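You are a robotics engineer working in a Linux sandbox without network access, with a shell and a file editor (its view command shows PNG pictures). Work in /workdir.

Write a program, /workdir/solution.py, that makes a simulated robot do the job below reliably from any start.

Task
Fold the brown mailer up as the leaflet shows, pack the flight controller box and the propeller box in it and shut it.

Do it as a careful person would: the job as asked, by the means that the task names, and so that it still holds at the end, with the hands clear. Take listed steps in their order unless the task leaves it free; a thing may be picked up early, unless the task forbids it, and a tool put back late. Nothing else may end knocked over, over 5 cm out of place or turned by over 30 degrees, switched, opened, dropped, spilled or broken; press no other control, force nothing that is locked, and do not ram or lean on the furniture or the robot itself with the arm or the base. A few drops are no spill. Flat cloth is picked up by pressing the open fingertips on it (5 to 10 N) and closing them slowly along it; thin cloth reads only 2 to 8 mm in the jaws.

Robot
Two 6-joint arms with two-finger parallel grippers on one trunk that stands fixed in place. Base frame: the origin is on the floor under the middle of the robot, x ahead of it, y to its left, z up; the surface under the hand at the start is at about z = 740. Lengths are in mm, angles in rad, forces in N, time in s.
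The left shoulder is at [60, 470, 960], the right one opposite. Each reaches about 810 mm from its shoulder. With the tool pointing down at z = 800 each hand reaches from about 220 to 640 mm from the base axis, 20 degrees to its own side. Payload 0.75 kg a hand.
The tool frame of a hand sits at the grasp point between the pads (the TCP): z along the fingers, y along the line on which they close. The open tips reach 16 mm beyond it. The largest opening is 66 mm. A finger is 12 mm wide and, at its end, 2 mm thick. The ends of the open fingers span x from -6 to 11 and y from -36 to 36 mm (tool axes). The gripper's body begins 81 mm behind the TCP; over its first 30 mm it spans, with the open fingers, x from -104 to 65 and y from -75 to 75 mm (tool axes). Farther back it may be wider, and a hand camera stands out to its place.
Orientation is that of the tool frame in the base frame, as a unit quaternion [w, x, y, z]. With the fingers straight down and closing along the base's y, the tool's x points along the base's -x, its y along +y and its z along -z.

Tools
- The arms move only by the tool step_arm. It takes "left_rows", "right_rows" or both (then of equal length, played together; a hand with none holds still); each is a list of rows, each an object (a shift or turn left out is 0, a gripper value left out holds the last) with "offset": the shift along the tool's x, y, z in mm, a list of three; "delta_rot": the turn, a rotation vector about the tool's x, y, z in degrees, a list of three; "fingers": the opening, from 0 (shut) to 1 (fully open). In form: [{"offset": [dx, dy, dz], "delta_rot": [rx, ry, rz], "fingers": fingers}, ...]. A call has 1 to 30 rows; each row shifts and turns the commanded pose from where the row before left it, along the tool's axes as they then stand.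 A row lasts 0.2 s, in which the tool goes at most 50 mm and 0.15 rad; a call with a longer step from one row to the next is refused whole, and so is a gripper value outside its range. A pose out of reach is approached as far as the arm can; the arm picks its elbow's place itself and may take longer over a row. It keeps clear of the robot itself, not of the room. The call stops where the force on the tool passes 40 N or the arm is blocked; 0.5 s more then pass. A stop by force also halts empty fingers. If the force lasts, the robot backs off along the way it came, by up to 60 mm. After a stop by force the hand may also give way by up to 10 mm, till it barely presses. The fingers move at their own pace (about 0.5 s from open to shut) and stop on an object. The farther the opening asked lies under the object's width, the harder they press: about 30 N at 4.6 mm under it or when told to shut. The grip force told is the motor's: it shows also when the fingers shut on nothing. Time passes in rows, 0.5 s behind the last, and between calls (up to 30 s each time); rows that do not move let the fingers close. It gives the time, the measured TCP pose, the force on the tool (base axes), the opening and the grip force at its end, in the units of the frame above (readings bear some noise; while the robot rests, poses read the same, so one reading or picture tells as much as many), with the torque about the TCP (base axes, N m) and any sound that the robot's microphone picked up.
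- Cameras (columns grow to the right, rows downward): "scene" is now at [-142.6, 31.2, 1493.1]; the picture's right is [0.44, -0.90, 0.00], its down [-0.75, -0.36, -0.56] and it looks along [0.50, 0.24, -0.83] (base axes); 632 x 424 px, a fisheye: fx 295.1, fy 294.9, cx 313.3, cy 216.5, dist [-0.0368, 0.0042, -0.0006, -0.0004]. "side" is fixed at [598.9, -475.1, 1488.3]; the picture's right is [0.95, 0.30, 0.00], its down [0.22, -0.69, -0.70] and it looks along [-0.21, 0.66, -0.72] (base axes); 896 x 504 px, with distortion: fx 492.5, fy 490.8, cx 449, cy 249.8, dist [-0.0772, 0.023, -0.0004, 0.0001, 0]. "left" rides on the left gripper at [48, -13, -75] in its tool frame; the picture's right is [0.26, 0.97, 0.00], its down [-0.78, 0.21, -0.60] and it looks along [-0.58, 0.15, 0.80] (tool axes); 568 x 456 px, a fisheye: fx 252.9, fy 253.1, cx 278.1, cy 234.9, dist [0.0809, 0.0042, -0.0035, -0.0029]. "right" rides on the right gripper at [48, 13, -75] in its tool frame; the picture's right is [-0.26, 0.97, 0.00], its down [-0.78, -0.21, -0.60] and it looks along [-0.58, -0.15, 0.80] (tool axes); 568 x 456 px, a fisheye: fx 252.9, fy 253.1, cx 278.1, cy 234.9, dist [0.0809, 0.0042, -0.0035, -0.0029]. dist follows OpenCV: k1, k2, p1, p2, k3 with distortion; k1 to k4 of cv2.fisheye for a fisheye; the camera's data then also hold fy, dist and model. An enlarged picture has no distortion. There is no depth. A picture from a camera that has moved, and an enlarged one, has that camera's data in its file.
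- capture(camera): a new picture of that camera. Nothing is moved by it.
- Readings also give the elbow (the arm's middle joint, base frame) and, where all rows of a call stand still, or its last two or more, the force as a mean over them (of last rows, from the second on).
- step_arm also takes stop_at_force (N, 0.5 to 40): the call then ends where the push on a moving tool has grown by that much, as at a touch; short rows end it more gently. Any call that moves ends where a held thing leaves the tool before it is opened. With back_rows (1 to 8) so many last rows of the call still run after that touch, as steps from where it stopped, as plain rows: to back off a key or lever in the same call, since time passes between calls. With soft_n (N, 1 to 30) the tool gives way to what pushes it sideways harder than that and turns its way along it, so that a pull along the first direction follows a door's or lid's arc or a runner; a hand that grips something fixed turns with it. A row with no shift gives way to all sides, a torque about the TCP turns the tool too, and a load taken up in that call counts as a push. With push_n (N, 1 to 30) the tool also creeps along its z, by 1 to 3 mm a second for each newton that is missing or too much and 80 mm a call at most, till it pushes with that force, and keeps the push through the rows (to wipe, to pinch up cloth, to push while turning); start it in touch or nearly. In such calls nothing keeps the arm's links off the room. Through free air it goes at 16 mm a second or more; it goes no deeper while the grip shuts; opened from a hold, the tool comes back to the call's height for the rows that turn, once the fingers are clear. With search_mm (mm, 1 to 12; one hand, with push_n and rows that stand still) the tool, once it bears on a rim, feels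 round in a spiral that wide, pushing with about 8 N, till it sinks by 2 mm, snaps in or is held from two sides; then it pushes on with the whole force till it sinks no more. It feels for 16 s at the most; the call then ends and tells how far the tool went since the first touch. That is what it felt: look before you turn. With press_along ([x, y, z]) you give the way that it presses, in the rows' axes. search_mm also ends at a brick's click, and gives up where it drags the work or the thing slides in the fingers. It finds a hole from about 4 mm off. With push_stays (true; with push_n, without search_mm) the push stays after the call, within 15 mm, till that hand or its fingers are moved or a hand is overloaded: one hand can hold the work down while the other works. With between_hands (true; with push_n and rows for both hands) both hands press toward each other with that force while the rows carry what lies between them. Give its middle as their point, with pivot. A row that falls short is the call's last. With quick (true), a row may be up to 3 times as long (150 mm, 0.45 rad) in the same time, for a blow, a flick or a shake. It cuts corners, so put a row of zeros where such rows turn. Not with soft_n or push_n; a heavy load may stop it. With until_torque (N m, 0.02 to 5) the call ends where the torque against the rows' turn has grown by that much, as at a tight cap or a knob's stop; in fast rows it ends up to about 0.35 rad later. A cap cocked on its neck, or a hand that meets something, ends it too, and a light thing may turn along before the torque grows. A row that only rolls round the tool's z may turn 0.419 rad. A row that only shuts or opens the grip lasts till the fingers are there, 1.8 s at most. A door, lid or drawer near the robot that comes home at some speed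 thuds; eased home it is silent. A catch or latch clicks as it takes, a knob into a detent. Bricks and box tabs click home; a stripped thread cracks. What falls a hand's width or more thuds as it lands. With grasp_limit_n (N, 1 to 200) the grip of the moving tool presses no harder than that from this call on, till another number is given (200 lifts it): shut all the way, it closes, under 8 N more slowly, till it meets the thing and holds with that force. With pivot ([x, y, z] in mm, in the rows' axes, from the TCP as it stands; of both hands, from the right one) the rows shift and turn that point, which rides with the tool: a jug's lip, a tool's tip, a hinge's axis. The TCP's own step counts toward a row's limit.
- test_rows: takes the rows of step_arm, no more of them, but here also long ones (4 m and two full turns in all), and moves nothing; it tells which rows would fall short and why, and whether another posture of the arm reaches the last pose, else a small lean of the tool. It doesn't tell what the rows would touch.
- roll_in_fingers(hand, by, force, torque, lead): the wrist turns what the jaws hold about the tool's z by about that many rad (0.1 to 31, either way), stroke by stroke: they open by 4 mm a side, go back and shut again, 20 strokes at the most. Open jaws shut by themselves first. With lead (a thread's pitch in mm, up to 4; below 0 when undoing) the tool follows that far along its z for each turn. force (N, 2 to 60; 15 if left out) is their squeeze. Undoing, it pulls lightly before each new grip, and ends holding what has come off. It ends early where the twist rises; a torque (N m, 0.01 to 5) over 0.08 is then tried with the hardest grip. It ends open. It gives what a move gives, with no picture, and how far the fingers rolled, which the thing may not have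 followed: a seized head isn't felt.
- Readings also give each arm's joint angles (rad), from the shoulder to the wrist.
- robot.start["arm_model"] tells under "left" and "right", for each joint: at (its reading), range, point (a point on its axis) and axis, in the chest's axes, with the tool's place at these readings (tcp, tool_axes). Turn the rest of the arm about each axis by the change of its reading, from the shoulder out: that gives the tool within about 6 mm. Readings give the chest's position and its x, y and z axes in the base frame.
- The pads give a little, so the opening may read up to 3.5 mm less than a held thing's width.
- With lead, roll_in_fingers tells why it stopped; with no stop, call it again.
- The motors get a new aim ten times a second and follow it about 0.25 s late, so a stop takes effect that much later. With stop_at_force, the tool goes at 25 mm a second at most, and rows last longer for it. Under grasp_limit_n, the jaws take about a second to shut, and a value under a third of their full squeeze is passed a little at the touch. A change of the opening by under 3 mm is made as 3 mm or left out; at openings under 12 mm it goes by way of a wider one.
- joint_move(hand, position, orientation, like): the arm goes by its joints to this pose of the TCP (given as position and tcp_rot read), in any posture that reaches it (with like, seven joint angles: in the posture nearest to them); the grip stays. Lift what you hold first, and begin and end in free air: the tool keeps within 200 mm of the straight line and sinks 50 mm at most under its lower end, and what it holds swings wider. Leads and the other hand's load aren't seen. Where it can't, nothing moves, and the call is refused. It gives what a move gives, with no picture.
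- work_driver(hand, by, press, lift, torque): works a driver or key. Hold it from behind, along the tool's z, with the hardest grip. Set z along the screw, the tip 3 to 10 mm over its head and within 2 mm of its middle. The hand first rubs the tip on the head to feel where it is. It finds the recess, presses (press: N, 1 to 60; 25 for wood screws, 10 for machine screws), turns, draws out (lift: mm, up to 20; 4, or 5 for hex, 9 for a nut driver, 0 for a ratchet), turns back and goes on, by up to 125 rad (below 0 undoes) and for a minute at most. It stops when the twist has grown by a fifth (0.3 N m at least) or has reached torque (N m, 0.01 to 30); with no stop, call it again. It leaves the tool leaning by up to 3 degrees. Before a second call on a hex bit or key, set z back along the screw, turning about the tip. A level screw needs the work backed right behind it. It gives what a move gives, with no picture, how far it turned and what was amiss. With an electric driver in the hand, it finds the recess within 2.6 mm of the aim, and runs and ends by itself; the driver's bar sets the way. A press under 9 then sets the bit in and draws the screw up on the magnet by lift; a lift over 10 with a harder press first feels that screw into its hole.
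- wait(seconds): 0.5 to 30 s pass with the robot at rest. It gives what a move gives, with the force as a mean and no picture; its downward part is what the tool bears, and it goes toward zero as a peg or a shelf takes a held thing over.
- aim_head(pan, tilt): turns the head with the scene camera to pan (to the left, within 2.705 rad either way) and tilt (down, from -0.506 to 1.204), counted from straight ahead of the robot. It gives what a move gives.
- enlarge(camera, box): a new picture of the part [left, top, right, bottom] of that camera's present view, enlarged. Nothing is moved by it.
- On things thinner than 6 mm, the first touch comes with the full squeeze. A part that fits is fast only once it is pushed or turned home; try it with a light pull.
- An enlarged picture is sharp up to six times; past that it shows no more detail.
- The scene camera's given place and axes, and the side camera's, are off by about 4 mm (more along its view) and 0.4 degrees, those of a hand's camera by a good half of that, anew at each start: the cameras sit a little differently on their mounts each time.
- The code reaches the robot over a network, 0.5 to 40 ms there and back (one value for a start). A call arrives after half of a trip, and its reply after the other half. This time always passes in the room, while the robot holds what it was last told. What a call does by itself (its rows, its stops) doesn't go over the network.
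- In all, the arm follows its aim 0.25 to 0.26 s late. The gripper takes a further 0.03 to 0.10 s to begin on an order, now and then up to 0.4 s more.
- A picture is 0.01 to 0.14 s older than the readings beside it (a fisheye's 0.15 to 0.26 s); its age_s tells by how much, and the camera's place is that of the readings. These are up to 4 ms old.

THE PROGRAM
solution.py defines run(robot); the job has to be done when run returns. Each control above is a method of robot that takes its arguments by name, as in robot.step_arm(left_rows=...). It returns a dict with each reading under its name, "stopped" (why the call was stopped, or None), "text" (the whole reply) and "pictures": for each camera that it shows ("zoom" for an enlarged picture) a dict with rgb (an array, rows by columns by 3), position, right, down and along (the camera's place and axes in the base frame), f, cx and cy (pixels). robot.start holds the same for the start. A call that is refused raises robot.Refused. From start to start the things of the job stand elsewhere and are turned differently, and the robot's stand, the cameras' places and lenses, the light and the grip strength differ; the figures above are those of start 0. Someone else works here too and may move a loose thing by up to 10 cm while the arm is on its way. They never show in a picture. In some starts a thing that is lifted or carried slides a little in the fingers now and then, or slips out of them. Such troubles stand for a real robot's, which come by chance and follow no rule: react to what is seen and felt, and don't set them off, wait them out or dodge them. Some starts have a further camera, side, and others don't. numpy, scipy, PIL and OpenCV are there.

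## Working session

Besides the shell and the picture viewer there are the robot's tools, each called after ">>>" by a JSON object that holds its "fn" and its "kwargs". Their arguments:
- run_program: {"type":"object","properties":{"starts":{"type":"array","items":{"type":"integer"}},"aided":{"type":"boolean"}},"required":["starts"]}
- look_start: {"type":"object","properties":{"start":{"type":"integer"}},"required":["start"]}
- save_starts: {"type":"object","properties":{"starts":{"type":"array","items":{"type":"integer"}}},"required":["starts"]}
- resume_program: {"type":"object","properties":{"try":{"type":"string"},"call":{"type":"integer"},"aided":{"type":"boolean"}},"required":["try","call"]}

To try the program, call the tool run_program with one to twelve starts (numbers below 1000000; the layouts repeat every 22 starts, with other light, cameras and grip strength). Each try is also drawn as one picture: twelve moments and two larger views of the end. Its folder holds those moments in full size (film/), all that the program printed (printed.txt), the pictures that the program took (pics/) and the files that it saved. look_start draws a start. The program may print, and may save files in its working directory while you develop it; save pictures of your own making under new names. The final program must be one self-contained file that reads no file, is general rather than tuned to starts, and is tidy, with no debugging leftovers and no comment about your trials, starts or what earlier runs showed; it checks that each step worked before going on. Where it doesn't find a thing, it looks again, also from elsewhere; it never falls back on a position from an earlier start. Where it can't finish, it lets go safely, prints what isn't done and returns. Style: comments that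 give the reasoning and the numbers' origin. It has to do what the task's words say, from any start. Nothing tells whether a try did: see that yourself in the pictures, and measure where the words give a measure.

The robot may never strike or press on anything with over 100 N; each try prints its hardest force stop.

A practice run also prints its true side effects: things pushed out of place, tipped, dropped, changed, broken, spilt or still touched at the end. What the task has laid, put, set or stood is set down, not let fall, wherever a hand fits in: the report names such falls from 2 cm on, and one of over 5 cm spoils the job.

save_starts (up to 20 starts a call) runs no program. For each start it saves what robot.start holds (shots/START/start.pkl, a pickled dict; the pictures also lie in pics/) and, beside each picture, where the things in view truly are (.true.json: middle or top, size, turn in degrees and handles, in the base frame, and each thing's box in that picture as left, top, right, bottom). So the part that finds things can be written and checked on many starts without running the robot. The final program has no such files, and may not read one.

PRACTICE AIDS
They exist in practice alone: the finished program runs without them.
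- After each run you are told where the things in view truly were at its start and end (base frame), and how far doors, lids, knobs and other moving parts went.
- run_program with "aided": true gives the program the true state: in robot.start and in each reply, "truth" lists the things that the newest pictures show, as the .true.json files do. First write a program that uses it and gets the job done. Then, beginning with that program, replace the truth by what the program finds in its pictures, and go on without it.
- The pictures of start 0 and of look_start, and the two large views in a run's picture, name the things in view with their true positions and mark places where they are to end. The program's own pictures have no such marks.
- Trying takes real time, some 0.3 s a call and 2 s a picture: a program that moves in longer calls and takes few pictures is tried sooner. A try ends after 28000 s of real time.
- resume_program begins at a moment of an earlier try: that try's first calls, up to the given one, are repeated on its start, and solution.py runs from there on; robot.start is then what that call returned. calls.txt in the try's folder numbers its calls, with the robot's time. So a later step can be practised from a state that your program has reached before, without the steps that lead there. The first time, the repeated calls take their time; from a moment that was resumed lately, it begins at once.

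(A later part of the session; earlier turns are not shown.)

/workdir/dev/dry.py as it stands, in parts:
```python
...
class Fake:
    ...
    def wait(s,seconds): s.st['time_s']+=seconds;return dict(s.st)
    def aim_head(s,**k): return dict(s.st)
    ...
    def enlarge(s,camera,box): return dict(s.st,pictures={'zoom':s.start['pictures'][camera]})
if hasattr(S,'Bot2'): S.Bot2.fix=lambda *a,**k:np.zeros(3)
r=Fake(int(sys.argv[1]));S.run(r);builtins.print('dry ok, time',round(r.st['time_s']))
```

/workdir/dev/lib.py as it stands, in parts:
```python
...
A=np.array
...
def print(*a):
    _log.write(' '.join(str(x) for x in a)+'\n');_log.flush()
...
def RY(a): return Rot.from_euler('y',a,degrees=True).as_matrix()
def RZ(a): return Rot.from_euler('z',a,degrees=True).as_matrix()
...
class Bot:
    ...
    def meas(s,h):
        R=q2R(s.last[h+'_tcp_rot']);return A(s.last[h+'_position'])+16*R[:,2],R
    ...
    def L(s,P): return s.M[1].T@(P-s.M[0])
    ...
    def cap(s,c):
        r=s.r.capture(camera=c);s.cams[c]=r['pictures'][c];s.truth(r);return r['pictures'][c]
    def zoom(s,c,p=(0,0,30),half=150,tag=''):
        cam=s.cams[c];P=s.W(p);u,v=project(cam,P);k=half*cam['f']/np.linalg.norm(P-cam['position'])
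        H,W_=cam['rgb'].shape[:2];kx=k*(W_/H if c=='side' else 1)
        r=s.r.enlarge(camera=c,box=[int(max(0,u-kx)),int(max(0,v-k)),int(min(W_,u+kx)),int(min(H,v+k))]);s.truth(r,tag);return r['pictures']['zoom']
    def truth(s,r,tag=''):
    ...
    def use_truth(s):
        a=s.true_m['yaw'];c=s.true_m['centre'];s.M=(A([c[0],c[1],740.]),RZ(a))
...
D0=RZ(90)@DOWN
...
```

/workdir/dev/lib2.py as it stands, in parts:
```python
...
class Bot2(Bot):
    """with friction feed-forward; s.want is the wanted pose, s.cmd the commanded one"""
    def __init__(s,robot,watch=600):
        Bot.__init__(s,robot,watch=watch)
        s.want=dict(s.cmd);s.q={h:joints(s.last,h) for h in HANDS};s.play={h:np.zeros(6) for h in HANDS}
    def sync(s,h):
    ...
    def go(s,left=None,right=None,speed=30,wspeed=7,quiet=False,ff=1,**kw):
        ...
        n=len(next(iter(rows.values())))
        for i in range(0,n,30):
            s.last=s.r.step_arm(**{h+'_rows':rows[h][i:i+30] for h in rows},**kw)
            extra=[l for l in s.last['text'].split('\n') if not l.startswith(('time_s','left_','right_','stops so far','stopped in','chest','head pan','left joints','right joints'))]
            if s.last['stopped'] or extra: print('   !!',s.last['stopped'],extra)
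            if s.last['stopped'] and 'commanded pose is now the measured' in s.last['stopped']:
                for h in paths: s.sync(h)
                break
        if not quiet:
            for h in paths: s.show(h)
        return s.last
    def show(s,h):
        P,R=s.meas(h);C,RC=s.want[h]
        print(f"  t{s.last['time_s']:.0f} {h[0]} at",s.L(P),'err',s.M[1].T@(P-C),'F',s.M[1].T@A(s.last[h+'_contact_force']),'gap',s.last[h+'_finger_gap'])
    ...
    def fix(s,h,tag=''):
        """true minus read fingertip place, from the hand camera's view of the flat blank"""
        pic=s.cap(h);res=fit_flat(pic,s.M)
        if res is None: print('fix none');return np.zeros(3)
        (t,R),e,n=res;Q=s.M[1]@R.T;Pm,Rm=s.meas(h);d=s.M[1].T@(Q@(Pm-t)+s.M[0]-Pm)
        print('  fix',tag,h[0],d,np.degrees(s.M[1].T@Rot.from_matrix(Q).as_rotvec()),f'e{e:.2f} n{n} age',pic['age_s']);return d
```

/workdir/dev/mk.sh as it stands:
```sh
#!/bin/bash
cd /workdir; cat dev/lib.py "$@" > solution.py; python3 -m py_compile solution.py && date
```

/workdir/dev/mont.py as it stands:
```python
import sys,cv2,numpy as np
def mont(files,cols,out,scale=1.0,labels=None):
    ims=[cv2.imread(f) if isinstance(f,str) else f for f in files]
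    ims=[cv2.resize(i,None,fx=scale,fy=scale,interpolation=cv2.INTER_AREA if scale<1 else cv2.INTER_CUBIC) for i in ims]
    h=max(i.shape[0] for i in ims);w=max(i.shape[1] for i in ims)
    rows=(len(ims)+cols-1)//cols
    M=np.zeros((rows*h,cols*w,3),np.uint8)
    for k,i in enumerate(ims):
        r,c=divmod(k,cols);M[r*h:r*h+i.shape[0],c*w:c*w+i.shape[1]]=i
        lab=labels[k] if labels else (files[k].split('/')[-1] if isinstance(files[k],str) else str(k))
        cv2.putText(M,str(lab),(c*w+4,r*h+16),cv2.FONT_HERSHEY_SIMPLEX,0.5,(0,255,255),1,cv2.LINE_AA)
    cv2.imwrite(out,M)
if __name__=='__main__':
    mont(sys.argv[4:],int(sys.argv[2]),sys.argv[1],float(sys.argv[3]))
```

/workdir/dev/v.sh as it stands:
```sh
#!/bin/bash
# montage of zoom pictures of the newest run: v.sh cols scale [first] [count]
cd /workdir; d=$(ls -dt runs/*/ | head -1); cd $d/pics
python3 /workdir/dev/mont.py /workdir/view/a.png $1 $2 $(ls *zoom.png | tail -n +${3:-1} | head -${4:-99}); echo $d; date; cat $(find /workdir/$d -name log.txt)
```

View /workdir/view/a.png

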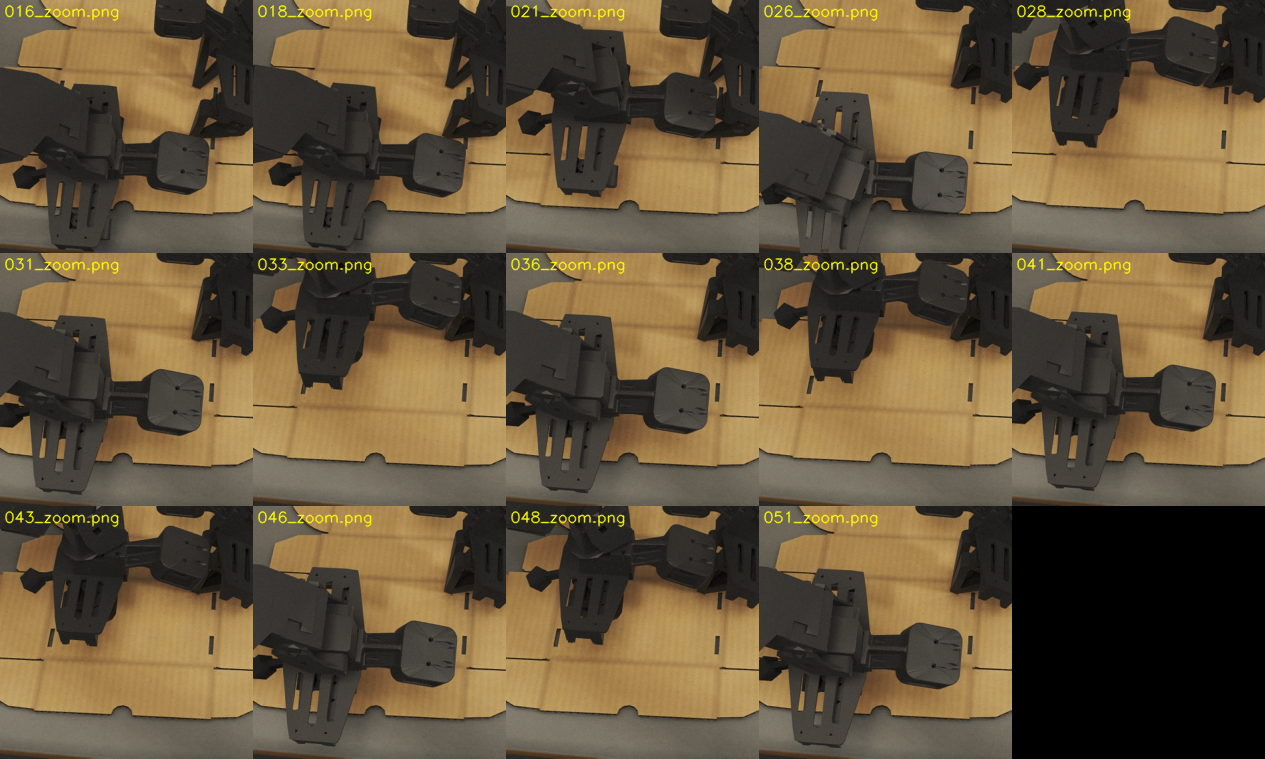

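```bash
cd /workdir
cat > dev/e3.py <<'E'
def run(robot):
    b=Bot2(robot,watch=900);b.truth(robot.start);b.use_truth()
    robot.aim_head(pan=0.1,tilt=0.95);b.cap('scene')
    RH=RY(28)@RZ(90)@D0      # right hand: closing along y, body leaning to the right
    X=-35
    b.go(left=[((X,-60,260),D0,1),((X,-133,40),D0)],right=[((150,0,250),RH,1),((60,30,40),RH,1)])
    robot.wait(seconds=1)
    dl=b.fix('left');dr=b.fix('right')
    f=lambda y,z,x=X:(A([x,y,z])-dl,D0)
    b.go(right=[(A([50,40,12])-dr,RH)],left=[f(-133,10)],speed=15)
    b.go(right=[(A([50,40,-4])-dr,RH)],left=[f(-133,-2)],speed=4)
    b.zoom('scene',(0,-40,20),130,'down')
    b.go(right=[(A([50,40-18,-4])-dr,RH)],speed=4,ff=0)
    b.zoom('scene',(0,-40,20),130,'pushed');b.use_truth()
    y0=b.L(b.meas('left')[0])[1]+dl[1];print('finger y',y0)
    arc=lambda t,r=57:f(-56.5-6-r*np.cos(np.radians(t)),r*np.sin(np.radians(t))-2)
    b.go(left=[arc(t,r) for t,r in ((5,58),(15,58),(30,57),(45,56))],speed=5)
    b.zoom('scene',(0,-40,20),130,'45')
    b.go(left=[arc(t,r) for t,r in ((60,54),(75,50),(90,46))],speed=8)
    b.zoom('scene',(0,-40,20),130,'90')
    def g(t,r=48):
        t=np.radians(t);return f(-56.5-r*np.cos(t)-6*np.sin(t),r*np.sin(t)+3)
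    b.go(left=[g(t) for t in (70,50,30)],speed=15)
    b.zoom('scene',(0,-40,20),130,'rel')
    for top in (120,150,180,184):
        b.go(left=[g(t) for t in np.linspace(40,top,8)],speed=12)
        b.zoom('scene',(0,-40,20),130,f'push {top}')
        if top>180: robot.wait(seconds=10)
        b.go(left=[g(t) for t in np.linspace(top,40,8)],speed=15,quiet=True)
        b.zoom('scene',(0,-40,20),130,'rel')
E
dev/mk.sh dev/flat.py dev/lib2.py dev/e3.py; python3 dev/dry.py 3
```

```text
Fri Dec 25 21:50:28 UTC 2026Traceback (most recent call last):
  File "/workdir/dev/dry.py", line 31, in <module>
    r=Fake(int(sys.argv[1]));S.run(r);builtins.print('dry ok, time',round(r.st['time_s']))
                             ~~~~~^^^
  File "/workdir/solution.py", line 235, in run
    b.go(right=[(A([50,40,12])-dr,RH)],left=[f(-133,10)],speed=15)
    ~~~~^^^^^^^^^^^^^^^^^^^^^^^^^^^^^^^^^^^^^^^^^^^^^^^^^^^^^^^^^^
  File "/workdir/solution.py", line 196, in go
    if not reach_ok(q,0.02): raise RuntimeError(f'{h} out of reach {s.L(Pn)} {q}')
                             ^^^^^^^^^^^^^^^^^^^^^^^^^^^^^^^^^^^^^^^^^^^^^^^^^^^^^
RuntimeError: right out of reach [50. 40. 12.] [ 0.9  1.2  0.6  0.4  1.  -0.9]
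```

>>> {"fn": "run_program", "kwargs": {"starts": [3], "aided": true}}

```text
start 3: the program crashed; ended at 8 s after 6 calls; force stops 0; side effects: none; picture: runs/014_start3/film.png
truly, at the start (base frame, mm): brown mailer middle [392.0, 135.0, 741.0], turned -87.0 degrees; flight controller box middle [451.0, -175.0, 749.0], turned -166.0 degrees; brown mailer inside top [396.0, 135.0, 743.0], turned -87.0 degrees; propeller box middle [396.0, 494.0, 749.0], turned 2.0 degrees; brown mailer right front ear middle [311.0, 16.0, 741.0], turned to -0.0 degrees (shut 90.0, open 0.0); brown mailer right outer wall middle [398.0, 10.0, 741.0], turned to -0.0 degrees (shut 90.0, open 0.0); brown mailer right wall top middle [399.0, -25.0, 741.0], turned to 0.0 degrees (shut 90.0, open 0.0); brown mailer right inner wall middle [401.0, -59.0, 741.0], turned to 0.0 degrees (shut 90.0, open 0.0); brown mailer right back ear middle [484.0, 24.0, 741.0], turned to 0.0 degrees (shut 90.0, open 0.0); brown mailer front wall middle [304.0, 131.0, 741.0], turned to 0.0 degrees (shut 90.0, open 0.0); brown mailer left inner wall middle [384.0, 329.0, 741.0], turned to 0.0 degrees (shut 90.0, open 0.0); brown mailer left wall top middle [385.0, 295.0, 741.0], turned to 0.0 degrees (shut 90.0, open 0.0); brown mailer left outer wall middle [387.0, 260.0, 741.0], turned to -0.0 degrees (shut 90.0, open 0.0); brown mailer back wall middle [480.0, 139.0, 741.0], turned to -0.0 degrees (shut 90.0, open 0.0); brown mailer left front ear middle [300.0, 246.0, 741.0], turned to -0.0 degrees (shut 90.0, open 0.0); brown mailer left back ear middle [474.0, 254.0, 741.0], turned to 0.0 degrees (shut 90.0, open 0.0)
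truly, at the end (base frame, mm): brown mailer middle [392.0, 135.0, 741.0], turned -87.0 degrees; flight controller box middle [451.0, -175.0, 749.0], turned -166.0 degrees; brown mailer inside top [396.0, 135.0, 743.0], turned -87.0 degrees; propeller box middle [396.0, 494.0, 749.0], turned 2.0 degrees; brown mailer front wall middle [304.0, 131.0, 741.0], turned to 0.0 degrees (shut 90.0, open 0.0); brown mailer right outer wall middle [398.0, 10.0, 741.0], turned to -0.0 degrees (shut 90.0, open 0.0); brown mailer right back ear middle [484.0, 24.0, 741.0], turned to 0.0 degrees (shut 90.0, open 0.0); brown mailer back wall middle [480.0, 139.0, 741.0], turned to -0.0 degrees (shut 90.0, open 0.0); brown mailer right wall top middle [399.0, -25.0, 741.0], turned to 0.0 degrees (shut 90.0, open 0.0); brown mailer left front ear middle [300.0, 246.0, 741.0], turned to -0.0 degrees (shut 90.0, open 0.0); brown mailer right front ear middle [311.0, 16.0, 741.0], turned to -0.0 degrees (shut 90.0, open 0.0); brown mailer right inner wall middle [401.0, -59.0, 741.0], turned to 0.0 degrees (shut 90.0, open 0.0); brown mailer right lid wing middle [571.0, 38.0, 741.0], turned to 0.0 degrees (shut 90.0, open 0.0); brown mailer lid middle [566.0, 143.0, 741.0], turned to -0.0 degrees (shut 90.0, open 0.0); brown mailer left outer wall middle [387.0, 260.0, 741.0], turned to -0.0 degrees (shut 90.0, open 0.0); brown mailer left wall top middle [385.0, 295.0, 741.0], turned to 0.0 degrees (shut 90.0, open 0.0)
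truly, parts that move: brown mailer right front ear turns from 90 (shut) to 0 (open) degrees: -0 at the start, -0 to -0 on the way, -0 at the end; brown mailer right outer wall turns from 90 (shut) to 0 (open) degrees: -0 at the start, -0 to -0 on the way, -0 at the end; brown mailer right wall top turns from 90 (shut) to 0 (open) degrees: 0 at the start, 0 to 0 on the way, 0 at the end; brown mailer right inner wall turns from 90 (shut) to 0 (open) degrees: 0 at the start, 0 to 0 on the way, 0 at the end; brown mailer right back ear turns from 90 (shut) to 0 (open) degrees: 0 at the start, 0 to 0 on the way, 0 at the end; brown mailer front wall turns from 90 (shut) to 0 (open) degrees: 0 at the start, 0 to 0 on the way, 0 at the end; brown mailer left inner wall turns from 90 (shut) to 0 (open) degrees: 0 at the start, 0 to 0 on the way, 0 at the end; brown mailer left wall top turns from 90 (shut) to 0 (open) degrees: 0 at the start, 0 to 0 on the way, 0 at the end
Traceback (most recent call last):
  File "solution.py", line 235, in run
    b.go(right=[(A([50,40,12])-dr,RH)],left=[f(-133,10)],speed=15)
    ~~~~^^^^^^^^^^^^^^^^^^^^^^^^^^^^^^^^^^^^^^^^^^^^^^^^^^^^^^^^^^
  File "solution.py", line 196, in go
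    if not reach_ok(q,0.02): raise RuntimeError(f'{h} out of reach {s.L(Pn)} {q}')
                             ^^^^^^^^^^^^^^^^^^^^^^^^^^^^^^^^^^^^^^^^^^^^^^^^^^^^^
RuntimeError: right out of reach [44.5 37.2  5.1] [ 0.9  1.2  0.6  0.4  1.  -0.9]
```

```bash
cd /workdir; dev/v.sh 5 0.4
```

```text
runs/014_start3/
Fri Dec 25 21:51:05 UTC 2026
 T  M[392.0, 135.0, 741.0] y-87.0 t0
 T  M[392.0, 135.0, 741.0] y-87.0 t0
  t6 l at [ -36.2 -130.8   40.1] err [-1.2  2.2  0.1] F [0.6 1.  1.8] gap 66.0
  t6 r at [61.7 29.2 40.7] err [ 1.7 -0.8  0.7] F [ 5.2 -5.1  0.3] gap 66.0
 T  M[392.0, 135.0, 741.0] y-87.0 t0
  fix  l [ 8.3  2.1 -1.8] [ 0.7 -0.7 -1.1] e0.12 n134 age 0.175
 T  M[392.0, 135.0, 741.0] y-87.0 t0
  fix  r [5.5 2.8 6.9] [-0.9  1.4  1.7] e0.13 n118 age 0.212ls: cannot access '*zoom.png': No such file or directory
Traceback (most recent call last):
  File "/workdir/dev/mont.py", line 14, in <module>
    mont(sys.argv[4:],int(sys.argv[2]),sys.argv[1],float(sys.argv[3]))
    ~~~~^^^^^^^^^^^^^^^^^^^^^^^^^^^^^^^^^^^^^^^^^^^^^^^^^^^^^^^^^^^^^^
  File "/workdir/dev/mont.py", line 5, in mont
    h=max(i.shape[0] for i in ims);w=max(i.shape[1] for i in ims)
ValueError: max() iterable argument is empty
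```

View /workdir/view/a.png

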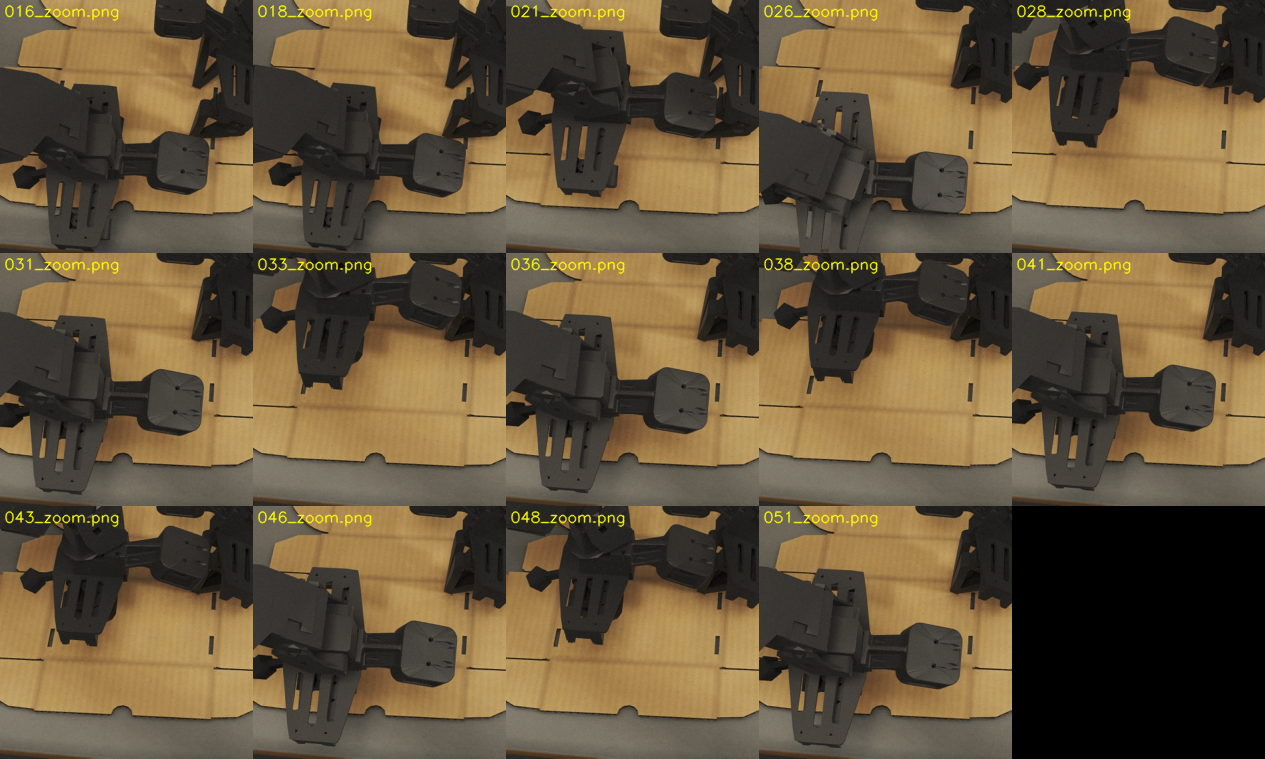

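```bash
cd /workdir; sed -i 's/RY(28)/RY(35)/; s/\[50,40,/[60,35,/g; s/\[50,40-18/[60,35-18/' dev/e3.py; sed -i 's/lambda \*a,\*\*k:np.zeros(3)/lambda *a,**k:np.array([4,2,6.])/' dev/dry.py; dev/mk.sh dev/flat.py dev/lib2.py dev/e3.py; python3 dev/dry.py 3
```

```text
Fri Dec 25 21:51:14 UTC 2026
dry ok, time 50
```

>>> {"fn": "run_program", "kwargs": {"starts": [3], "aided": true}}

```text
start 3: the program ran to its end; ended at 53 s after 34 calls; force stops 0; side effects: mailer is still touched; mailer back is still touched; picture: runs/015_start3/film.png
truly, at the start (base frame, mm): brown mailer middle [392.0, 135.0, 741.0], turned -87.0 degrees; flight controller box middle [451.0, -175.0, 749.0], turned -166.0 degrees; brown mailer inside top [396.0, 135.0, 743.0], turned -87.0 degrees; propeller box middle [396.0, 494.0, 749.0], turned 2.0 degrees; brown mailer right front ear middle [311.0, 16.0, 741.0], turned to -0.0 degrees (shut 90.0, open 0.0); brown mailer right outer wall middle [398.0, 10.0, 741.0], turned to -0.0 degrees (shut 90.0, open 0.0); brown mailer right wall top middle [399.0, -25.0, 741.0], turned to 0.0 degrees (shut 90.0, open 0.0); brown mailer right inner wall middle [401.0, -59.0, 741.0], turned to 0.0 degrees (shut 90.0, open 0.0); brown mailer right back ear middle [484.0, 24.0, 741.0], turned to 0.0 degrees (shut 90.0, open 0.0); brown mailer front wall middle [304.0, 131.0, 741.0], turned to 0.0 degrees (shut 90.0, open 0.0); brown mailer left inner wall middle [384.0, 329.0, 741.0], turned to 0.0 degrees (shut 90.0, open 0.0); brown mailer left wall top middle [385.0, 295.0, 741.0], turned to 0.0 degrees (shut 90.0, open 0.0); brown mailer left outer wall middle [387.0, 260.0, 741.0], turned to -0.0 degrees (shut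 90.0, open 0.0); brown mailer back wall middle [480.0, 139.0, 741.0], turned to -0.0 degrees (shut 90.0, open 0.0); brown mailer left front ear middle [300.0, 246.0, 741.0], turned to -0.0 degrees (shut 90.0, open 0.0); brown mailer left back ear middle [474.0, 254.0, 741.0], turned to 0.0 degrees (shut 90.0, open 0.0)
truly, at the end (base frame, mm): brown mailer middle [389.0, 136.0, 741.0], turned -88.0 degrees; flight controller box middle [451.0, -175.0, 749.0], turned -166.0 degrees; brown mailer inside top [393.0, 137.0, 743.0], turned -88.0 degrees; propeller box middle [396.0, 494.0, 749.0], turned 2.0 degrees; brown mailer front wall middle [302.0, 134.0, 742.0], turned to 0.1 degrees (shut 90.0, open 0.0); brown mailer right outer wall middle [393.0, 11.0, 741.0], turned to 0.0 degrees (shut 90.0, open 0.0); brown mailer right back ear middle [480.0, 24.0, 742.0], turned to 0.0 degrees (shut 90.0, open 0.0); brown mailer back wall middle [478.0, 139.0, 741.0], turned to 0.0 degrees (shut 90.0, open 0.0); brown mailer left front ear middle [299.0, 249.0, 742.0], turned to 0.0 degrees (shut 90.0, open 0.0); brown mailer right wall top middle [394.0, -23.0, 742.0], turned to -0.0 degrees (shut 90.0, open 0.0); brown mailer right front ear middle [306.0, 19.0, 742.0], turned to 0.0 degrees (shut 90.0, open 0.0); brown mailer right inner wall middle [395.0, -58.0, 742.0], turned to -0.0 degrees (shut 90.0, open 0.0); brown mailer left outer wall middle [386.0, 261.0, 742.0], turned to 0.0 degrees (shut 90.0, open 0.0); brown mailer right lid wing middle [567.0, 37.0, 742.0], turned to 0.0 degrees (shut 90.0, open 0.0); brown mailer lid middle [564.0, 142.0, 742.0], turned to -0.0 degrees (shut 90.0, open 0.0); brown mailer left wall top middle [385.0, 296.0, 742.0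], turned to -0.0 degrees (shut 90.0, open 0.0)
truly, parts that move: brown mailer right front ear turns from 90 (shut) to 0 (open) degrees: -0 at the start, -0 to -0 on the way, 0 at the end; brown mailer right outer wall turns from 90 (shut) to 0 (open) degrees: -0 at the start, -0 to -0 on the way, 0 at the end; brown mailer right wall top turns from 90 (shut) to 0 (open) degrees: 0 at the start, 0 to 0 on the way, -0 at the end; brown mailer right inner wall turns from 90 (shut) to 0 (open) degrees: 0 at the start, 0 to 0 on the way, -0 at the end; brown mailer right back ear turns from 90 (shut) to 0 (open) degrees: 0 at the start, 0 to 0 on the way, 0 at the end; brown mailer front wall turns from 90 (shut) to 0 (open) degrees: 0 at the start, 0 to 0.1 on the way, 0.1 at the end; brown mailer left inner wall turns from 90 (shut) to 0 (open) degrees: 0 at the start, 0 to 0 on the way, 0 at the end; brown mailer left wall top turns from 90 (shut) to 0 (open) degrees: 0 at the start, 0 to 0 on the way, -0 at the end
```

```bash
cd /workdir; dev/v.sh 5 0.4
```

```text
runs/015_start3/
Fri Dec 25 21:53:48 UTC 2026
 T  M[392.0, 135.0, 741.0] y-87.0 t0
 T  M[392.0, 135.0, 741.0] y-87.0 t0
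  t6 l at [ -36.1 -130.7   39.6] err [-1.1  2.3 -0.4] F [0.6 1.  1.8] gap 66.0
  t6 r at [61.4 29.9 41.3] err [ 1.4 -0.1  1.3] F [ 4.2 -4.4  0.6] gap 66.0
 T  M[392.0, 135.0, 741.0] y-87.0 t0
  fix  l [ 8.1  2.2 -1.7] [ 0.7 -0.8 -1.1] e0.15 n133 age 0.189
 T  M[392.0, 135.0, 741.0] y-87.0 t0
  fix  r [6.  3.8 7. ] [-0.6  1.5  1.4] e0.11 n115 age 0.215
  t9 l at [ -45.8 -131.9   11.8] err [-2.6  3.3  0.1] F [1.1 0.3 1.6] gap 66.0
  t9 r at [55.2 31.7  6.5] err [1.2 0.4 1.5] F [ 4.9 -4.4  1.5] gap 66.0
  t10 l at [ -45.9 -131.7    0.8] err [-2.7  3.5  1.1] F [-0.5 -0.5 10.6] gap 66.0
  t10 r at [49.1 36.2  3.1] err [-5.   5.  14.1] F [ 6.7 -5.5 10.3] gap 66.0
 T down M[395.0, 140.0, 741.0] y-87.0 t0
  t12 r at [54.  30.2  3.4] err [-0.  17.  14.4] F [-5.4  6.   4.2] gap 65.4
 T pushed M[391.0, 137.0, 741.0] y-88.0 t0
finger y -129.44547354088903
  t15 l at [ -45.7 -101.    39.3] err [-2.5  3.2  0. ] F [-0.8 -1.  -2.7] gap 66.0
 T 45 M[391.0, 137.0, 741.0] y-88.0 t0
  t17 l at [-45.8 -62.8  44.4] err [-2.7  1.9 -1.3] F [-3.  -2.8  1.3] gap 66.0
 T 90 M[391.0, 137.0, 741.0] y-88.0 t0
  t18 l at [ -46.4 -101.3   27.3] err [-3.2  1.9 -1.4] F [0.5 1.1 1.6] gap 66.0
 T rel M[391.0, 137.0, 741.0] y-88.0 t0
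  t21 l at [-46.3 -39.1  44.6] err [-3.1  0.7 -1.7] F [-2.8 -2.4 -0.5] gap 66.0
 T push 120 M[391.0, 137.0, 741.0] y-88.0 t0
 T rel M[390.0, 137.0, 741.0] y-88.0 t0
  t26 l at [-45.2 -19.6  27. ] err [-2.1  0.5 -1.7] F [-2.8 -3.5  1.9] gap 66.0
 T push 150 M[390.0, 137.0, 741.0] y-88.0 t0
 T rel M[390.0, 137.0, 741.0] y-88.0 t0
  t32 l at [-46.  -10.    3.8] err [-2.8  0.6 -0.9] F [-3.  -3.6  2. ] gap 66.0
 T push 180 M[390.0, 137.0, 741.0] y-88.0 t0
 T rel M[389.0, 137.0, 741.0] y-88.0 t0
  t39 l at [-46.3  -9.3   3.9] err [-3.1  1.   2.6] F [-7.2 -7.8 11.3] gap 66.0
 T push 184 M[389.0, 137.0, 741.0] y-88.0 t0
 T rel M[389.0, 136.0, 741.0] y-88.0 t0
```

View /workdir/view/a.png

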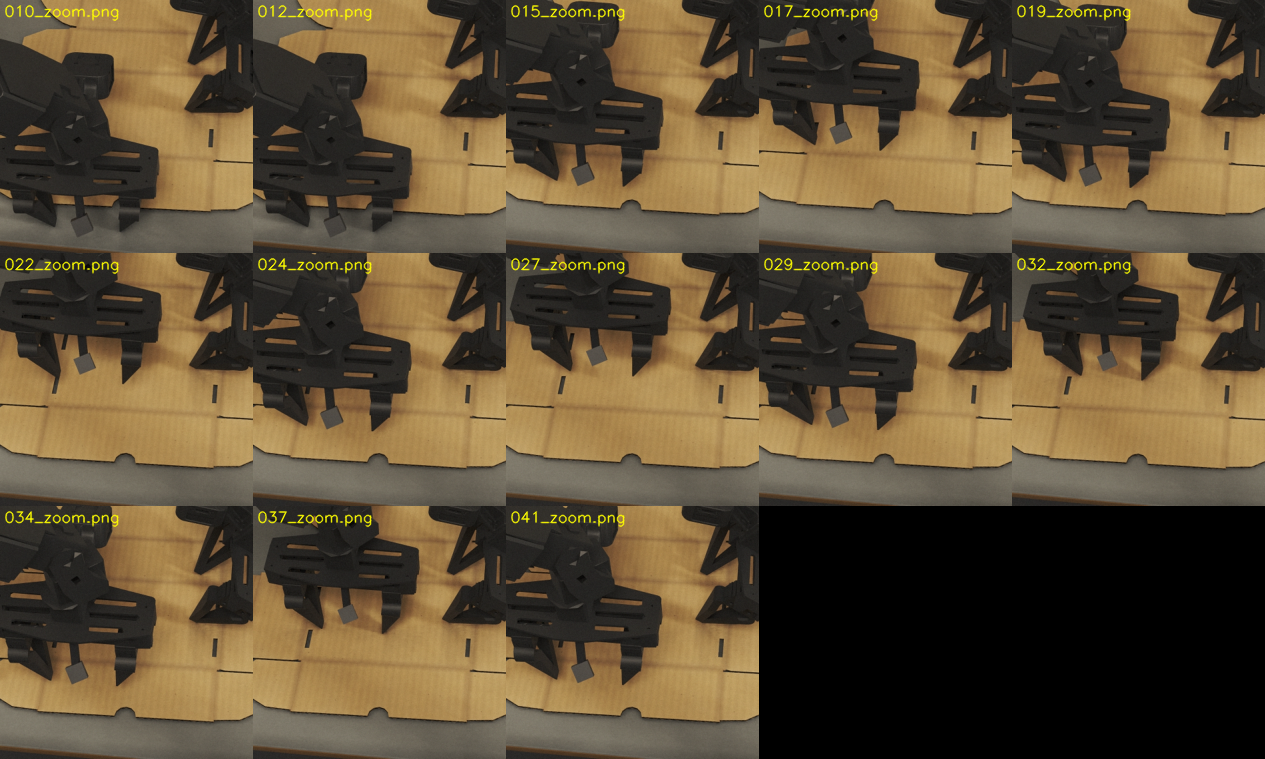

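```bash
cd /workdir; python3 - <<'E'
s=open('dev/lib2.py').read()
s=s.replace("        if not quiet:\n            for h in paths: s.show(h)","        s.rec.append(dict(cmd=dict(s.cmd),r={k:v for k,v in s.last.items() if k not in ('truth','text','pictures')},moved=list(paths)));pickle.dump(s.rec,open('rec.pkl','wb'))\n        if not quiet:\n            for h in paths: s.show(h)")
s=s.replace("s.want=dict(s.cmd);","s.rec=[];s.want=dict(s.cmd);")
open('dev/lib2.py','w').write(s)
E
cat > dev/e3.py <<'E'
def run(robot):
    b=Bot2(robot,watch=900);b.truth(robot.start);b.use_truth()
    robot.aim_head(pan=0.1,tilt=0.95);b.cap('scene')
    rng=np.random.default_rng(1)
    for RL,RR in ((D0,RY(15)@D0),(RY(-35)@RZ(50)@D0,RY(40)@RZ(60)@D0)):
        pl,pr=A([-190,-95,0.]),A([190,-95,0.])
        b.go(left=[(pl+[0,0,150],RL,0),(pl+[0,0,10],RL)],right=[(pr+[0,0,150],RR,0),(pr+[0,0,10],RR)],quiet=True)
        b.go(left=[(pl+[0,0,-5],RL)],right=[(pr+[0,0,-8],RR)],speed=5,ff=0)
        for k in range(10):
            w={}
            for h,p,R,dz in (('left',pl,RL,5),('right',pr,RR,9)):
                w[h]=[(p+[rng.uniform(-4,4),rng.uniform(-4,4),-dz*rng.uniform(.5,1.3)],Rot.from_rotvec(rng.uniform(-.04,.04,3)).as_matrix()@R)]
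            b.go(**w,speed=5,ff=0,quiet=True);robot.wait(seconds=.7);b.go(**w,ff=0,quiet=True)
        b.go(left=[(pl+[0,0,100],RL)],right=[(pr+[0,0,100],RR)],quiet=True)
    RH=RY(35)@RZ(90)@D0      # right hand: closing along y, body leaning to the right
    X=-35
    b.go(left=[((X,-100,150),D0,1),((X,-133,40),D0)],right=[((100,0,150),RH,1),((60,30,40),RH,1)])
    robot.wait(seconds=1)
    dl=b.fix('left');dr=b.fix('right')
    f=lambda y,z,x=X:(A([x,y,z])-dl,D0)
    b.go(right=[(A([60,35,12])-dr,RH)],left=[f(-135,10)],speed=15)
    b.go(right=[(A([60,35,-4])-dr,RH)],left=[f(-135,-2)],speed=4)
    b.zoom('scene',(0,-40,20),130,'down');b.use_truth()
    z=b.L(b.meas('left')[0])[2]+dl[2]
    y=b.L(b.want['left'][0])[1]+dl[1]
    b.go(left=[f(y,z)],speed=4)
    b.go(left=[f(-124,z)],speed=4)
    b.go(left=[f(-116,z)],speed=4)
    b.zoom('scene',(0,-40,20),130,'pushed')
    arc=lambda t,r=57:f(-56.5-6-r*np.cos(np.radians(t)),r*np.sin(np.radians(t))+z)
    b.go(left=[arc(t,r) for t,r in ((5,54),(15,54),(30,54),(45,53))],speed=5)
    b.zoom('scene',(0,-40,20),130,'45')
    b.go(left=[arc(t,r) for t,r in ((60,52),(75,49),(90,46))],speed=8)
    b.zoom('scene',(0,-40,20),130,'90')
    def g(t,r=48):
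        t=np.radians(t);return f(-56.5-r*np.cos(t)-6*np.sin(t),r*np.sin(t)+3)
    b.go(left=[g(t) for t in (70,50,30)],speed=15)
    b.zoom('scene',(0,-40,20),130,'rel')
    for top in (120,150,180,184):
        b.go(left=[g(t) for t in np.linspace(40,top,8)],speed=12)
        b.zoom('scene',(0,-40,20),130,f'push {top}')
        if top>180: robot.wait(seconds=10)
        b.go(left=[g(t) for t in np.linspace(top,40,8)],speed=15,quiet=True)
        b.zoom('scene',(0,-40,20),130,'rel')
E
dev/mk.sh dev/flat.py dev/lib2.py dev/e3.py; python3 dev/dry.py 3
```

```text
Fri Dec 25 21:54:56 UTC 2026
dry ok, time 105
```

>>> {"fn": "run_program", "kwargs": {"starts": [3], "aided": true}}

```text
start 3: the program ran to its end; ended at 120 s after 102 calls; force stops 3, the hardest at 58 N; side effects: mailer back is still touched; picture: runs/016_start3/film.png
truly, at the start (base frame, mm): brown mailer middle [392.0, 135.0, 741.0], turned -87.0 degrees; flight controller box middle [451.0, -175.0, 749.0], turned -166.0 degrees; brown mailer inside top [396.0, 135.0, 743.0], turned -87.0 degrees; propeller box middle [396.0, 494.0, 749.0], turned 2.0 degrees; brown mailer right front ear middle [311.0, 16.0, 741.0], turned to -0.0 degrees (shut 90.0, open 0.0); brown mailer right outer wall middle [398.0, 10.0, 741.0], turned to -0.0 degrees (shut 90.0, open 0.0); brown mailer right wall top middle [399.0, -25.0, 741.0], turned to 0.0 degrees (shut 90.0, open 0.0); brown mailer right inner wall middle [401.0, -59.0, 741.0], turned to 0.0 degrees (shut 90.0, open 0.0); brown mailer right back ear middle [484.0, 24.0, 741.0], turned to 0.0 degrees (shut 90.0, open 0.0); brown mailer front wall middle [304.0, 131.0, 741.0], turned to 0.0 degrees (shut 90.0, open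 0.0); brown mailer left inner wall middle [384.0, 329.0, 741.0], turned to 0.0 degrees (shut 90.0, open 0.0); brown mailer left wall top middle [385.0, 295.0, 741.0], turned to 0.0 degrees (shut 90.0, open 0.0); brown mailer left outer wall middle [387.0, 260.0, 741.0], turned to -0.0 degrees (shut 90.0, open 0.0); brown mailer back wall middle [480.0, 139.0, 741.0], turned to -0.0 degrees (shut 90.0, open 0.0); brown mailer left front ear middle [300.0, 246.0, 741.0], turned to -0.0 degrees (shut 90.0, open 0.0); brown mailer left back ear middle [474.0, 254.0, 741.0], turned to 0.0 degrees (shut 90.0, open 0.0)
truly, at the end (base frame, mm): brown mailer middle [394.0, 139.0, 742.0], turned -87.0 degrees; flight controller box middle [451.0, -175.0, 749.0], turned -166.0 degrees; brown mailer inside top [398.0, 139.0, 743.0], turned -87.0 degrees; propeller box middle [396.0, 494.0, 749.0], turned 2.0 degrees; brown mailer right outer wall middle [400.0, 14.0, 742.0], turned to 0.0 degrees (shut 90.0, open 0.0); brown mailer right back ear middle [486.0, 28.0, 741.0], turned to 0.0 degrees (shut 90.0, open 0.0); brown mailer front wall middle [306.0, 134.0, 742.0], turned to -0.0 degrees (shut 90.0, open 0.0); brown mailer back wall middle [482.0, 143.0, 741.0], turned to 0.0 degrees (shut 90.0, open 0.0); brown mailer left front ear middle [302.0, 249.0, 742.0], turned to -0.0 degrees (shut 90.0, open 0.0); brown mailer right wall top middle [402.0, -21.0, 742.0], turned to -0.0 degrees (shut 90.0, open 0.0); brown mailer right front ear middle [313.0, 20.0, 742.0], turned to -0.0 degrees (shut 90.0, open 0.0); brown mailer right inner wall middle [403.0, -55.0, 742.0], turned to -0.0 degrees (shut 90.0, open 0.0); brown mailer left outer wall middle [388.0, 263.0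, 742.0], turned to 0.0 degrees (shut 90.0, open 0.0); brown mailer right lid wing middle [574.0, 42.0, 742.0], turned to 0.0 degrees (shut 90.0, open 0.0); brown mailer lid middle [568.0, 147.0, 741.0], turned to 0.0 degrees (shut 90.0, open 0.0); brown mailer left wall top middle [386.0, 298.0, 742.0], turned to -0.0 degrees (shut 90.0, open 0.0)
truly, parts that move: brown mailer right front ear turns from 90 (shut) to 0 (open) degrees: -0 at the start, -0 to -0 on the way, -0 at the end; brown mailer right outer wall turns from 90 (shut) to 0 (open) degrees: -0 at the start, -0 to -0 on the way, 0 at the end; brown mailer right wall top turns from 90 (shut) to 0 (open) degrees: 0 at the start, 0 to 0 on the way, -0 at the end; brown mailer right inner wall turns from 90 (shut) to 0 (open) degrees: 0 at the start, 0 to 0 on the way, -0 at the end; brown mailer right back ear turns from 90 (shut) to 0 (open) degrees: 0 at the start, 0 to 0 on the way, 0 at the end; brown mailer front wall turns from 90 (shut) to 0 (open) degrees: 0 at the start, 0 to 0 on the way, -0 at the end; brown mailer left inner wall turns from 90 (shut) to 0 (open) degrees: 0 at the start, 0 to 0 on the way, 0 at the end; brown mailer left wall top turns from 90 (shut) to 0 (open) degrees: 0 at the start, 0 to 0 on the way, -0 at the end
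```

```bash
cd /workdir; dev/v.sh 5 0.4
```

```text
runs/016_start3/
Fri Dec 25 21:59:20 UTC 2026
 T  M[392.0, 135.0, 741.0] y-87.0 t0
 T  M[392.0, 135.0, 741.0] y-87.0 t0
  t5 l at [-191.   -91.6    1.8] err [-1.   3.4  6.8] F [-4.  -3.2 13.8] gap 0.0
  t5 r at [190.8 -95.3  -1.8] err [ 0.8 -0.3  6.2] F [ 2.4 -1.7  1.4] gap 0.0
  t40 l at [-190.6  -92.1    4.4] err [-0.6  2.9  9.4] F [-13.8 -10.4  31.4] gap 0.0
  t40 r at [191.2 -93.1   1.2] err [1.2 1.9 9.2] F [ 9.8 -4.3 11.7] gap 0.0
   !! stopped in row 2 (left hand): the force on the tool passed its limit at 50 N (the readings are from after the stop); the commanded pose is now the measured one []
   !! stopped in row 1 (left hand): the force on the tool passed its limit at 58 N (the readings are from after the stop); the commanded pose is now the measured one []
  t72 l at [ -43.9 -130.2   48.6] err [-8.9  2.8  8.6] F [0.8 1.1 2.7] gap 66.0
  t72 r at [64.2 29.  44.7] err [ 4.2 -1.   4.7] F [ 5.4 -4.6  2.2] gap 65.7
 T  M[392.0, 135.0, 741.0] y-87.0 t0
  fix  l [ 7.7  2.3 -2. ] [ 0.7 -0.7 -1.1] e0.11 n139 age 0.187
 T  M[392.0, 135.0, 741.0] y-87.0 t0
  fix  r [5.9 4.1 7. ] [-0.5  1.5  1.4] e0.10 n118 age 0.2
  t75 l at [ -50.3 -134.6   21.4] err [-7.6  2.7  9.4] F [1.1 0.2 1.5] gap 66.0
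  t75 r at [57.  29.3 10.9] err [ 2.9 -1.6  5.9] F [ 4.7 -5.   2.3] gap 65.7
  t76 l at [ -50.9 -135.8    8.4] err [-8.2  1.5  8.4] F [ 0.5 -0.1  1.7] gap 66.0
  t76 r at [53.8 32.2  3.6] err [-0.3  1.3 14.5] F [ 5.7 -5.   6. ] gap 65.4
 T down M[393.0, 137.0, 742.0] y-87.0 t0
  t77 l at [ -48.5 -135.9   19.6] err [-5.8  2.5 11.2] F [ 4.4  0.7 -2.4] gap 66.0
  t79 l at [ -50.  -123.    18.3] err [-7.2  3.3  9.9] F [-2.9 -2.7  1.3] gap 66.0
  t80 l at [ -49.6 -115.8   18.5] err [-6.8  2.5 10.1] F [-3.3 -1.9  1.1] gap 66.0
 T pushed M[394.0, 137.0, 742.0] y-87.0 t0
  t82 l at [-50.  -99.3  56.6] err [-7.3  3.  10.7] F [ 0.5 -0.3 -3.2] gap 66.0
 T 45 M[394.0, 138.0, 742.0] y-87.0 t0
  t84 l at [-52.  -64.4  63.5] err [-9.3  0.4  9.1] F [-2.3 -3.3  0.6] gap 66.0
 T 90 M[394.0, 138.0, 742.0] y-87.0 t0
  t86 l at [ -50.5 -101.3   38.7] err [-7.8  2.   9.7] F [0.7 0.8 2. ] gap 66.0
 T rel M[394.0, 138.0, 742.0] y-87.0 t0
  t88 l at [-52.1 -38.6  55.1] err [-9.3  1.4  8.5] F [-2.6 -3.7  1.6] gap 66.0
 T push 120 M[394.0, 138.0, 742.0] y-87.0 t0
 T rel M[394.0, 138.0, 742.0] y-87.0 t0
  t93 l at [-51.  -18.7  38.3] err [-8.3  1.5  9.3] F [-4.5 -3.2  1.8] gap 66.0
 T push 150 M[394.0, 138.0, 742.0] y-87.0 t0
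 T rel M[394.0, 138.0, 742.0] y-87.0 t0
  t99 l at [-50.9 -10.2  13.9] err [-8.2  0.6  8.9] F [-2.8 -3.1  1.1] gap 66.0
 T push 180 M[394.0, 138.0, 742.0] y-87.0 t0
 T rel M[394.0, 138.0, 742.0] y-87.0 t0
  t106 l at [-50.3  -9.2  11.1] err [-7.5  1.2  9.4] F [-3.3 -4.1  1.3] gap 66.0
 T push 184 M[394.0, 138.0, 742.0] y-87.0 t0
 T rel M[394.0, 139.0, 742.0] y-87.0 t0
```

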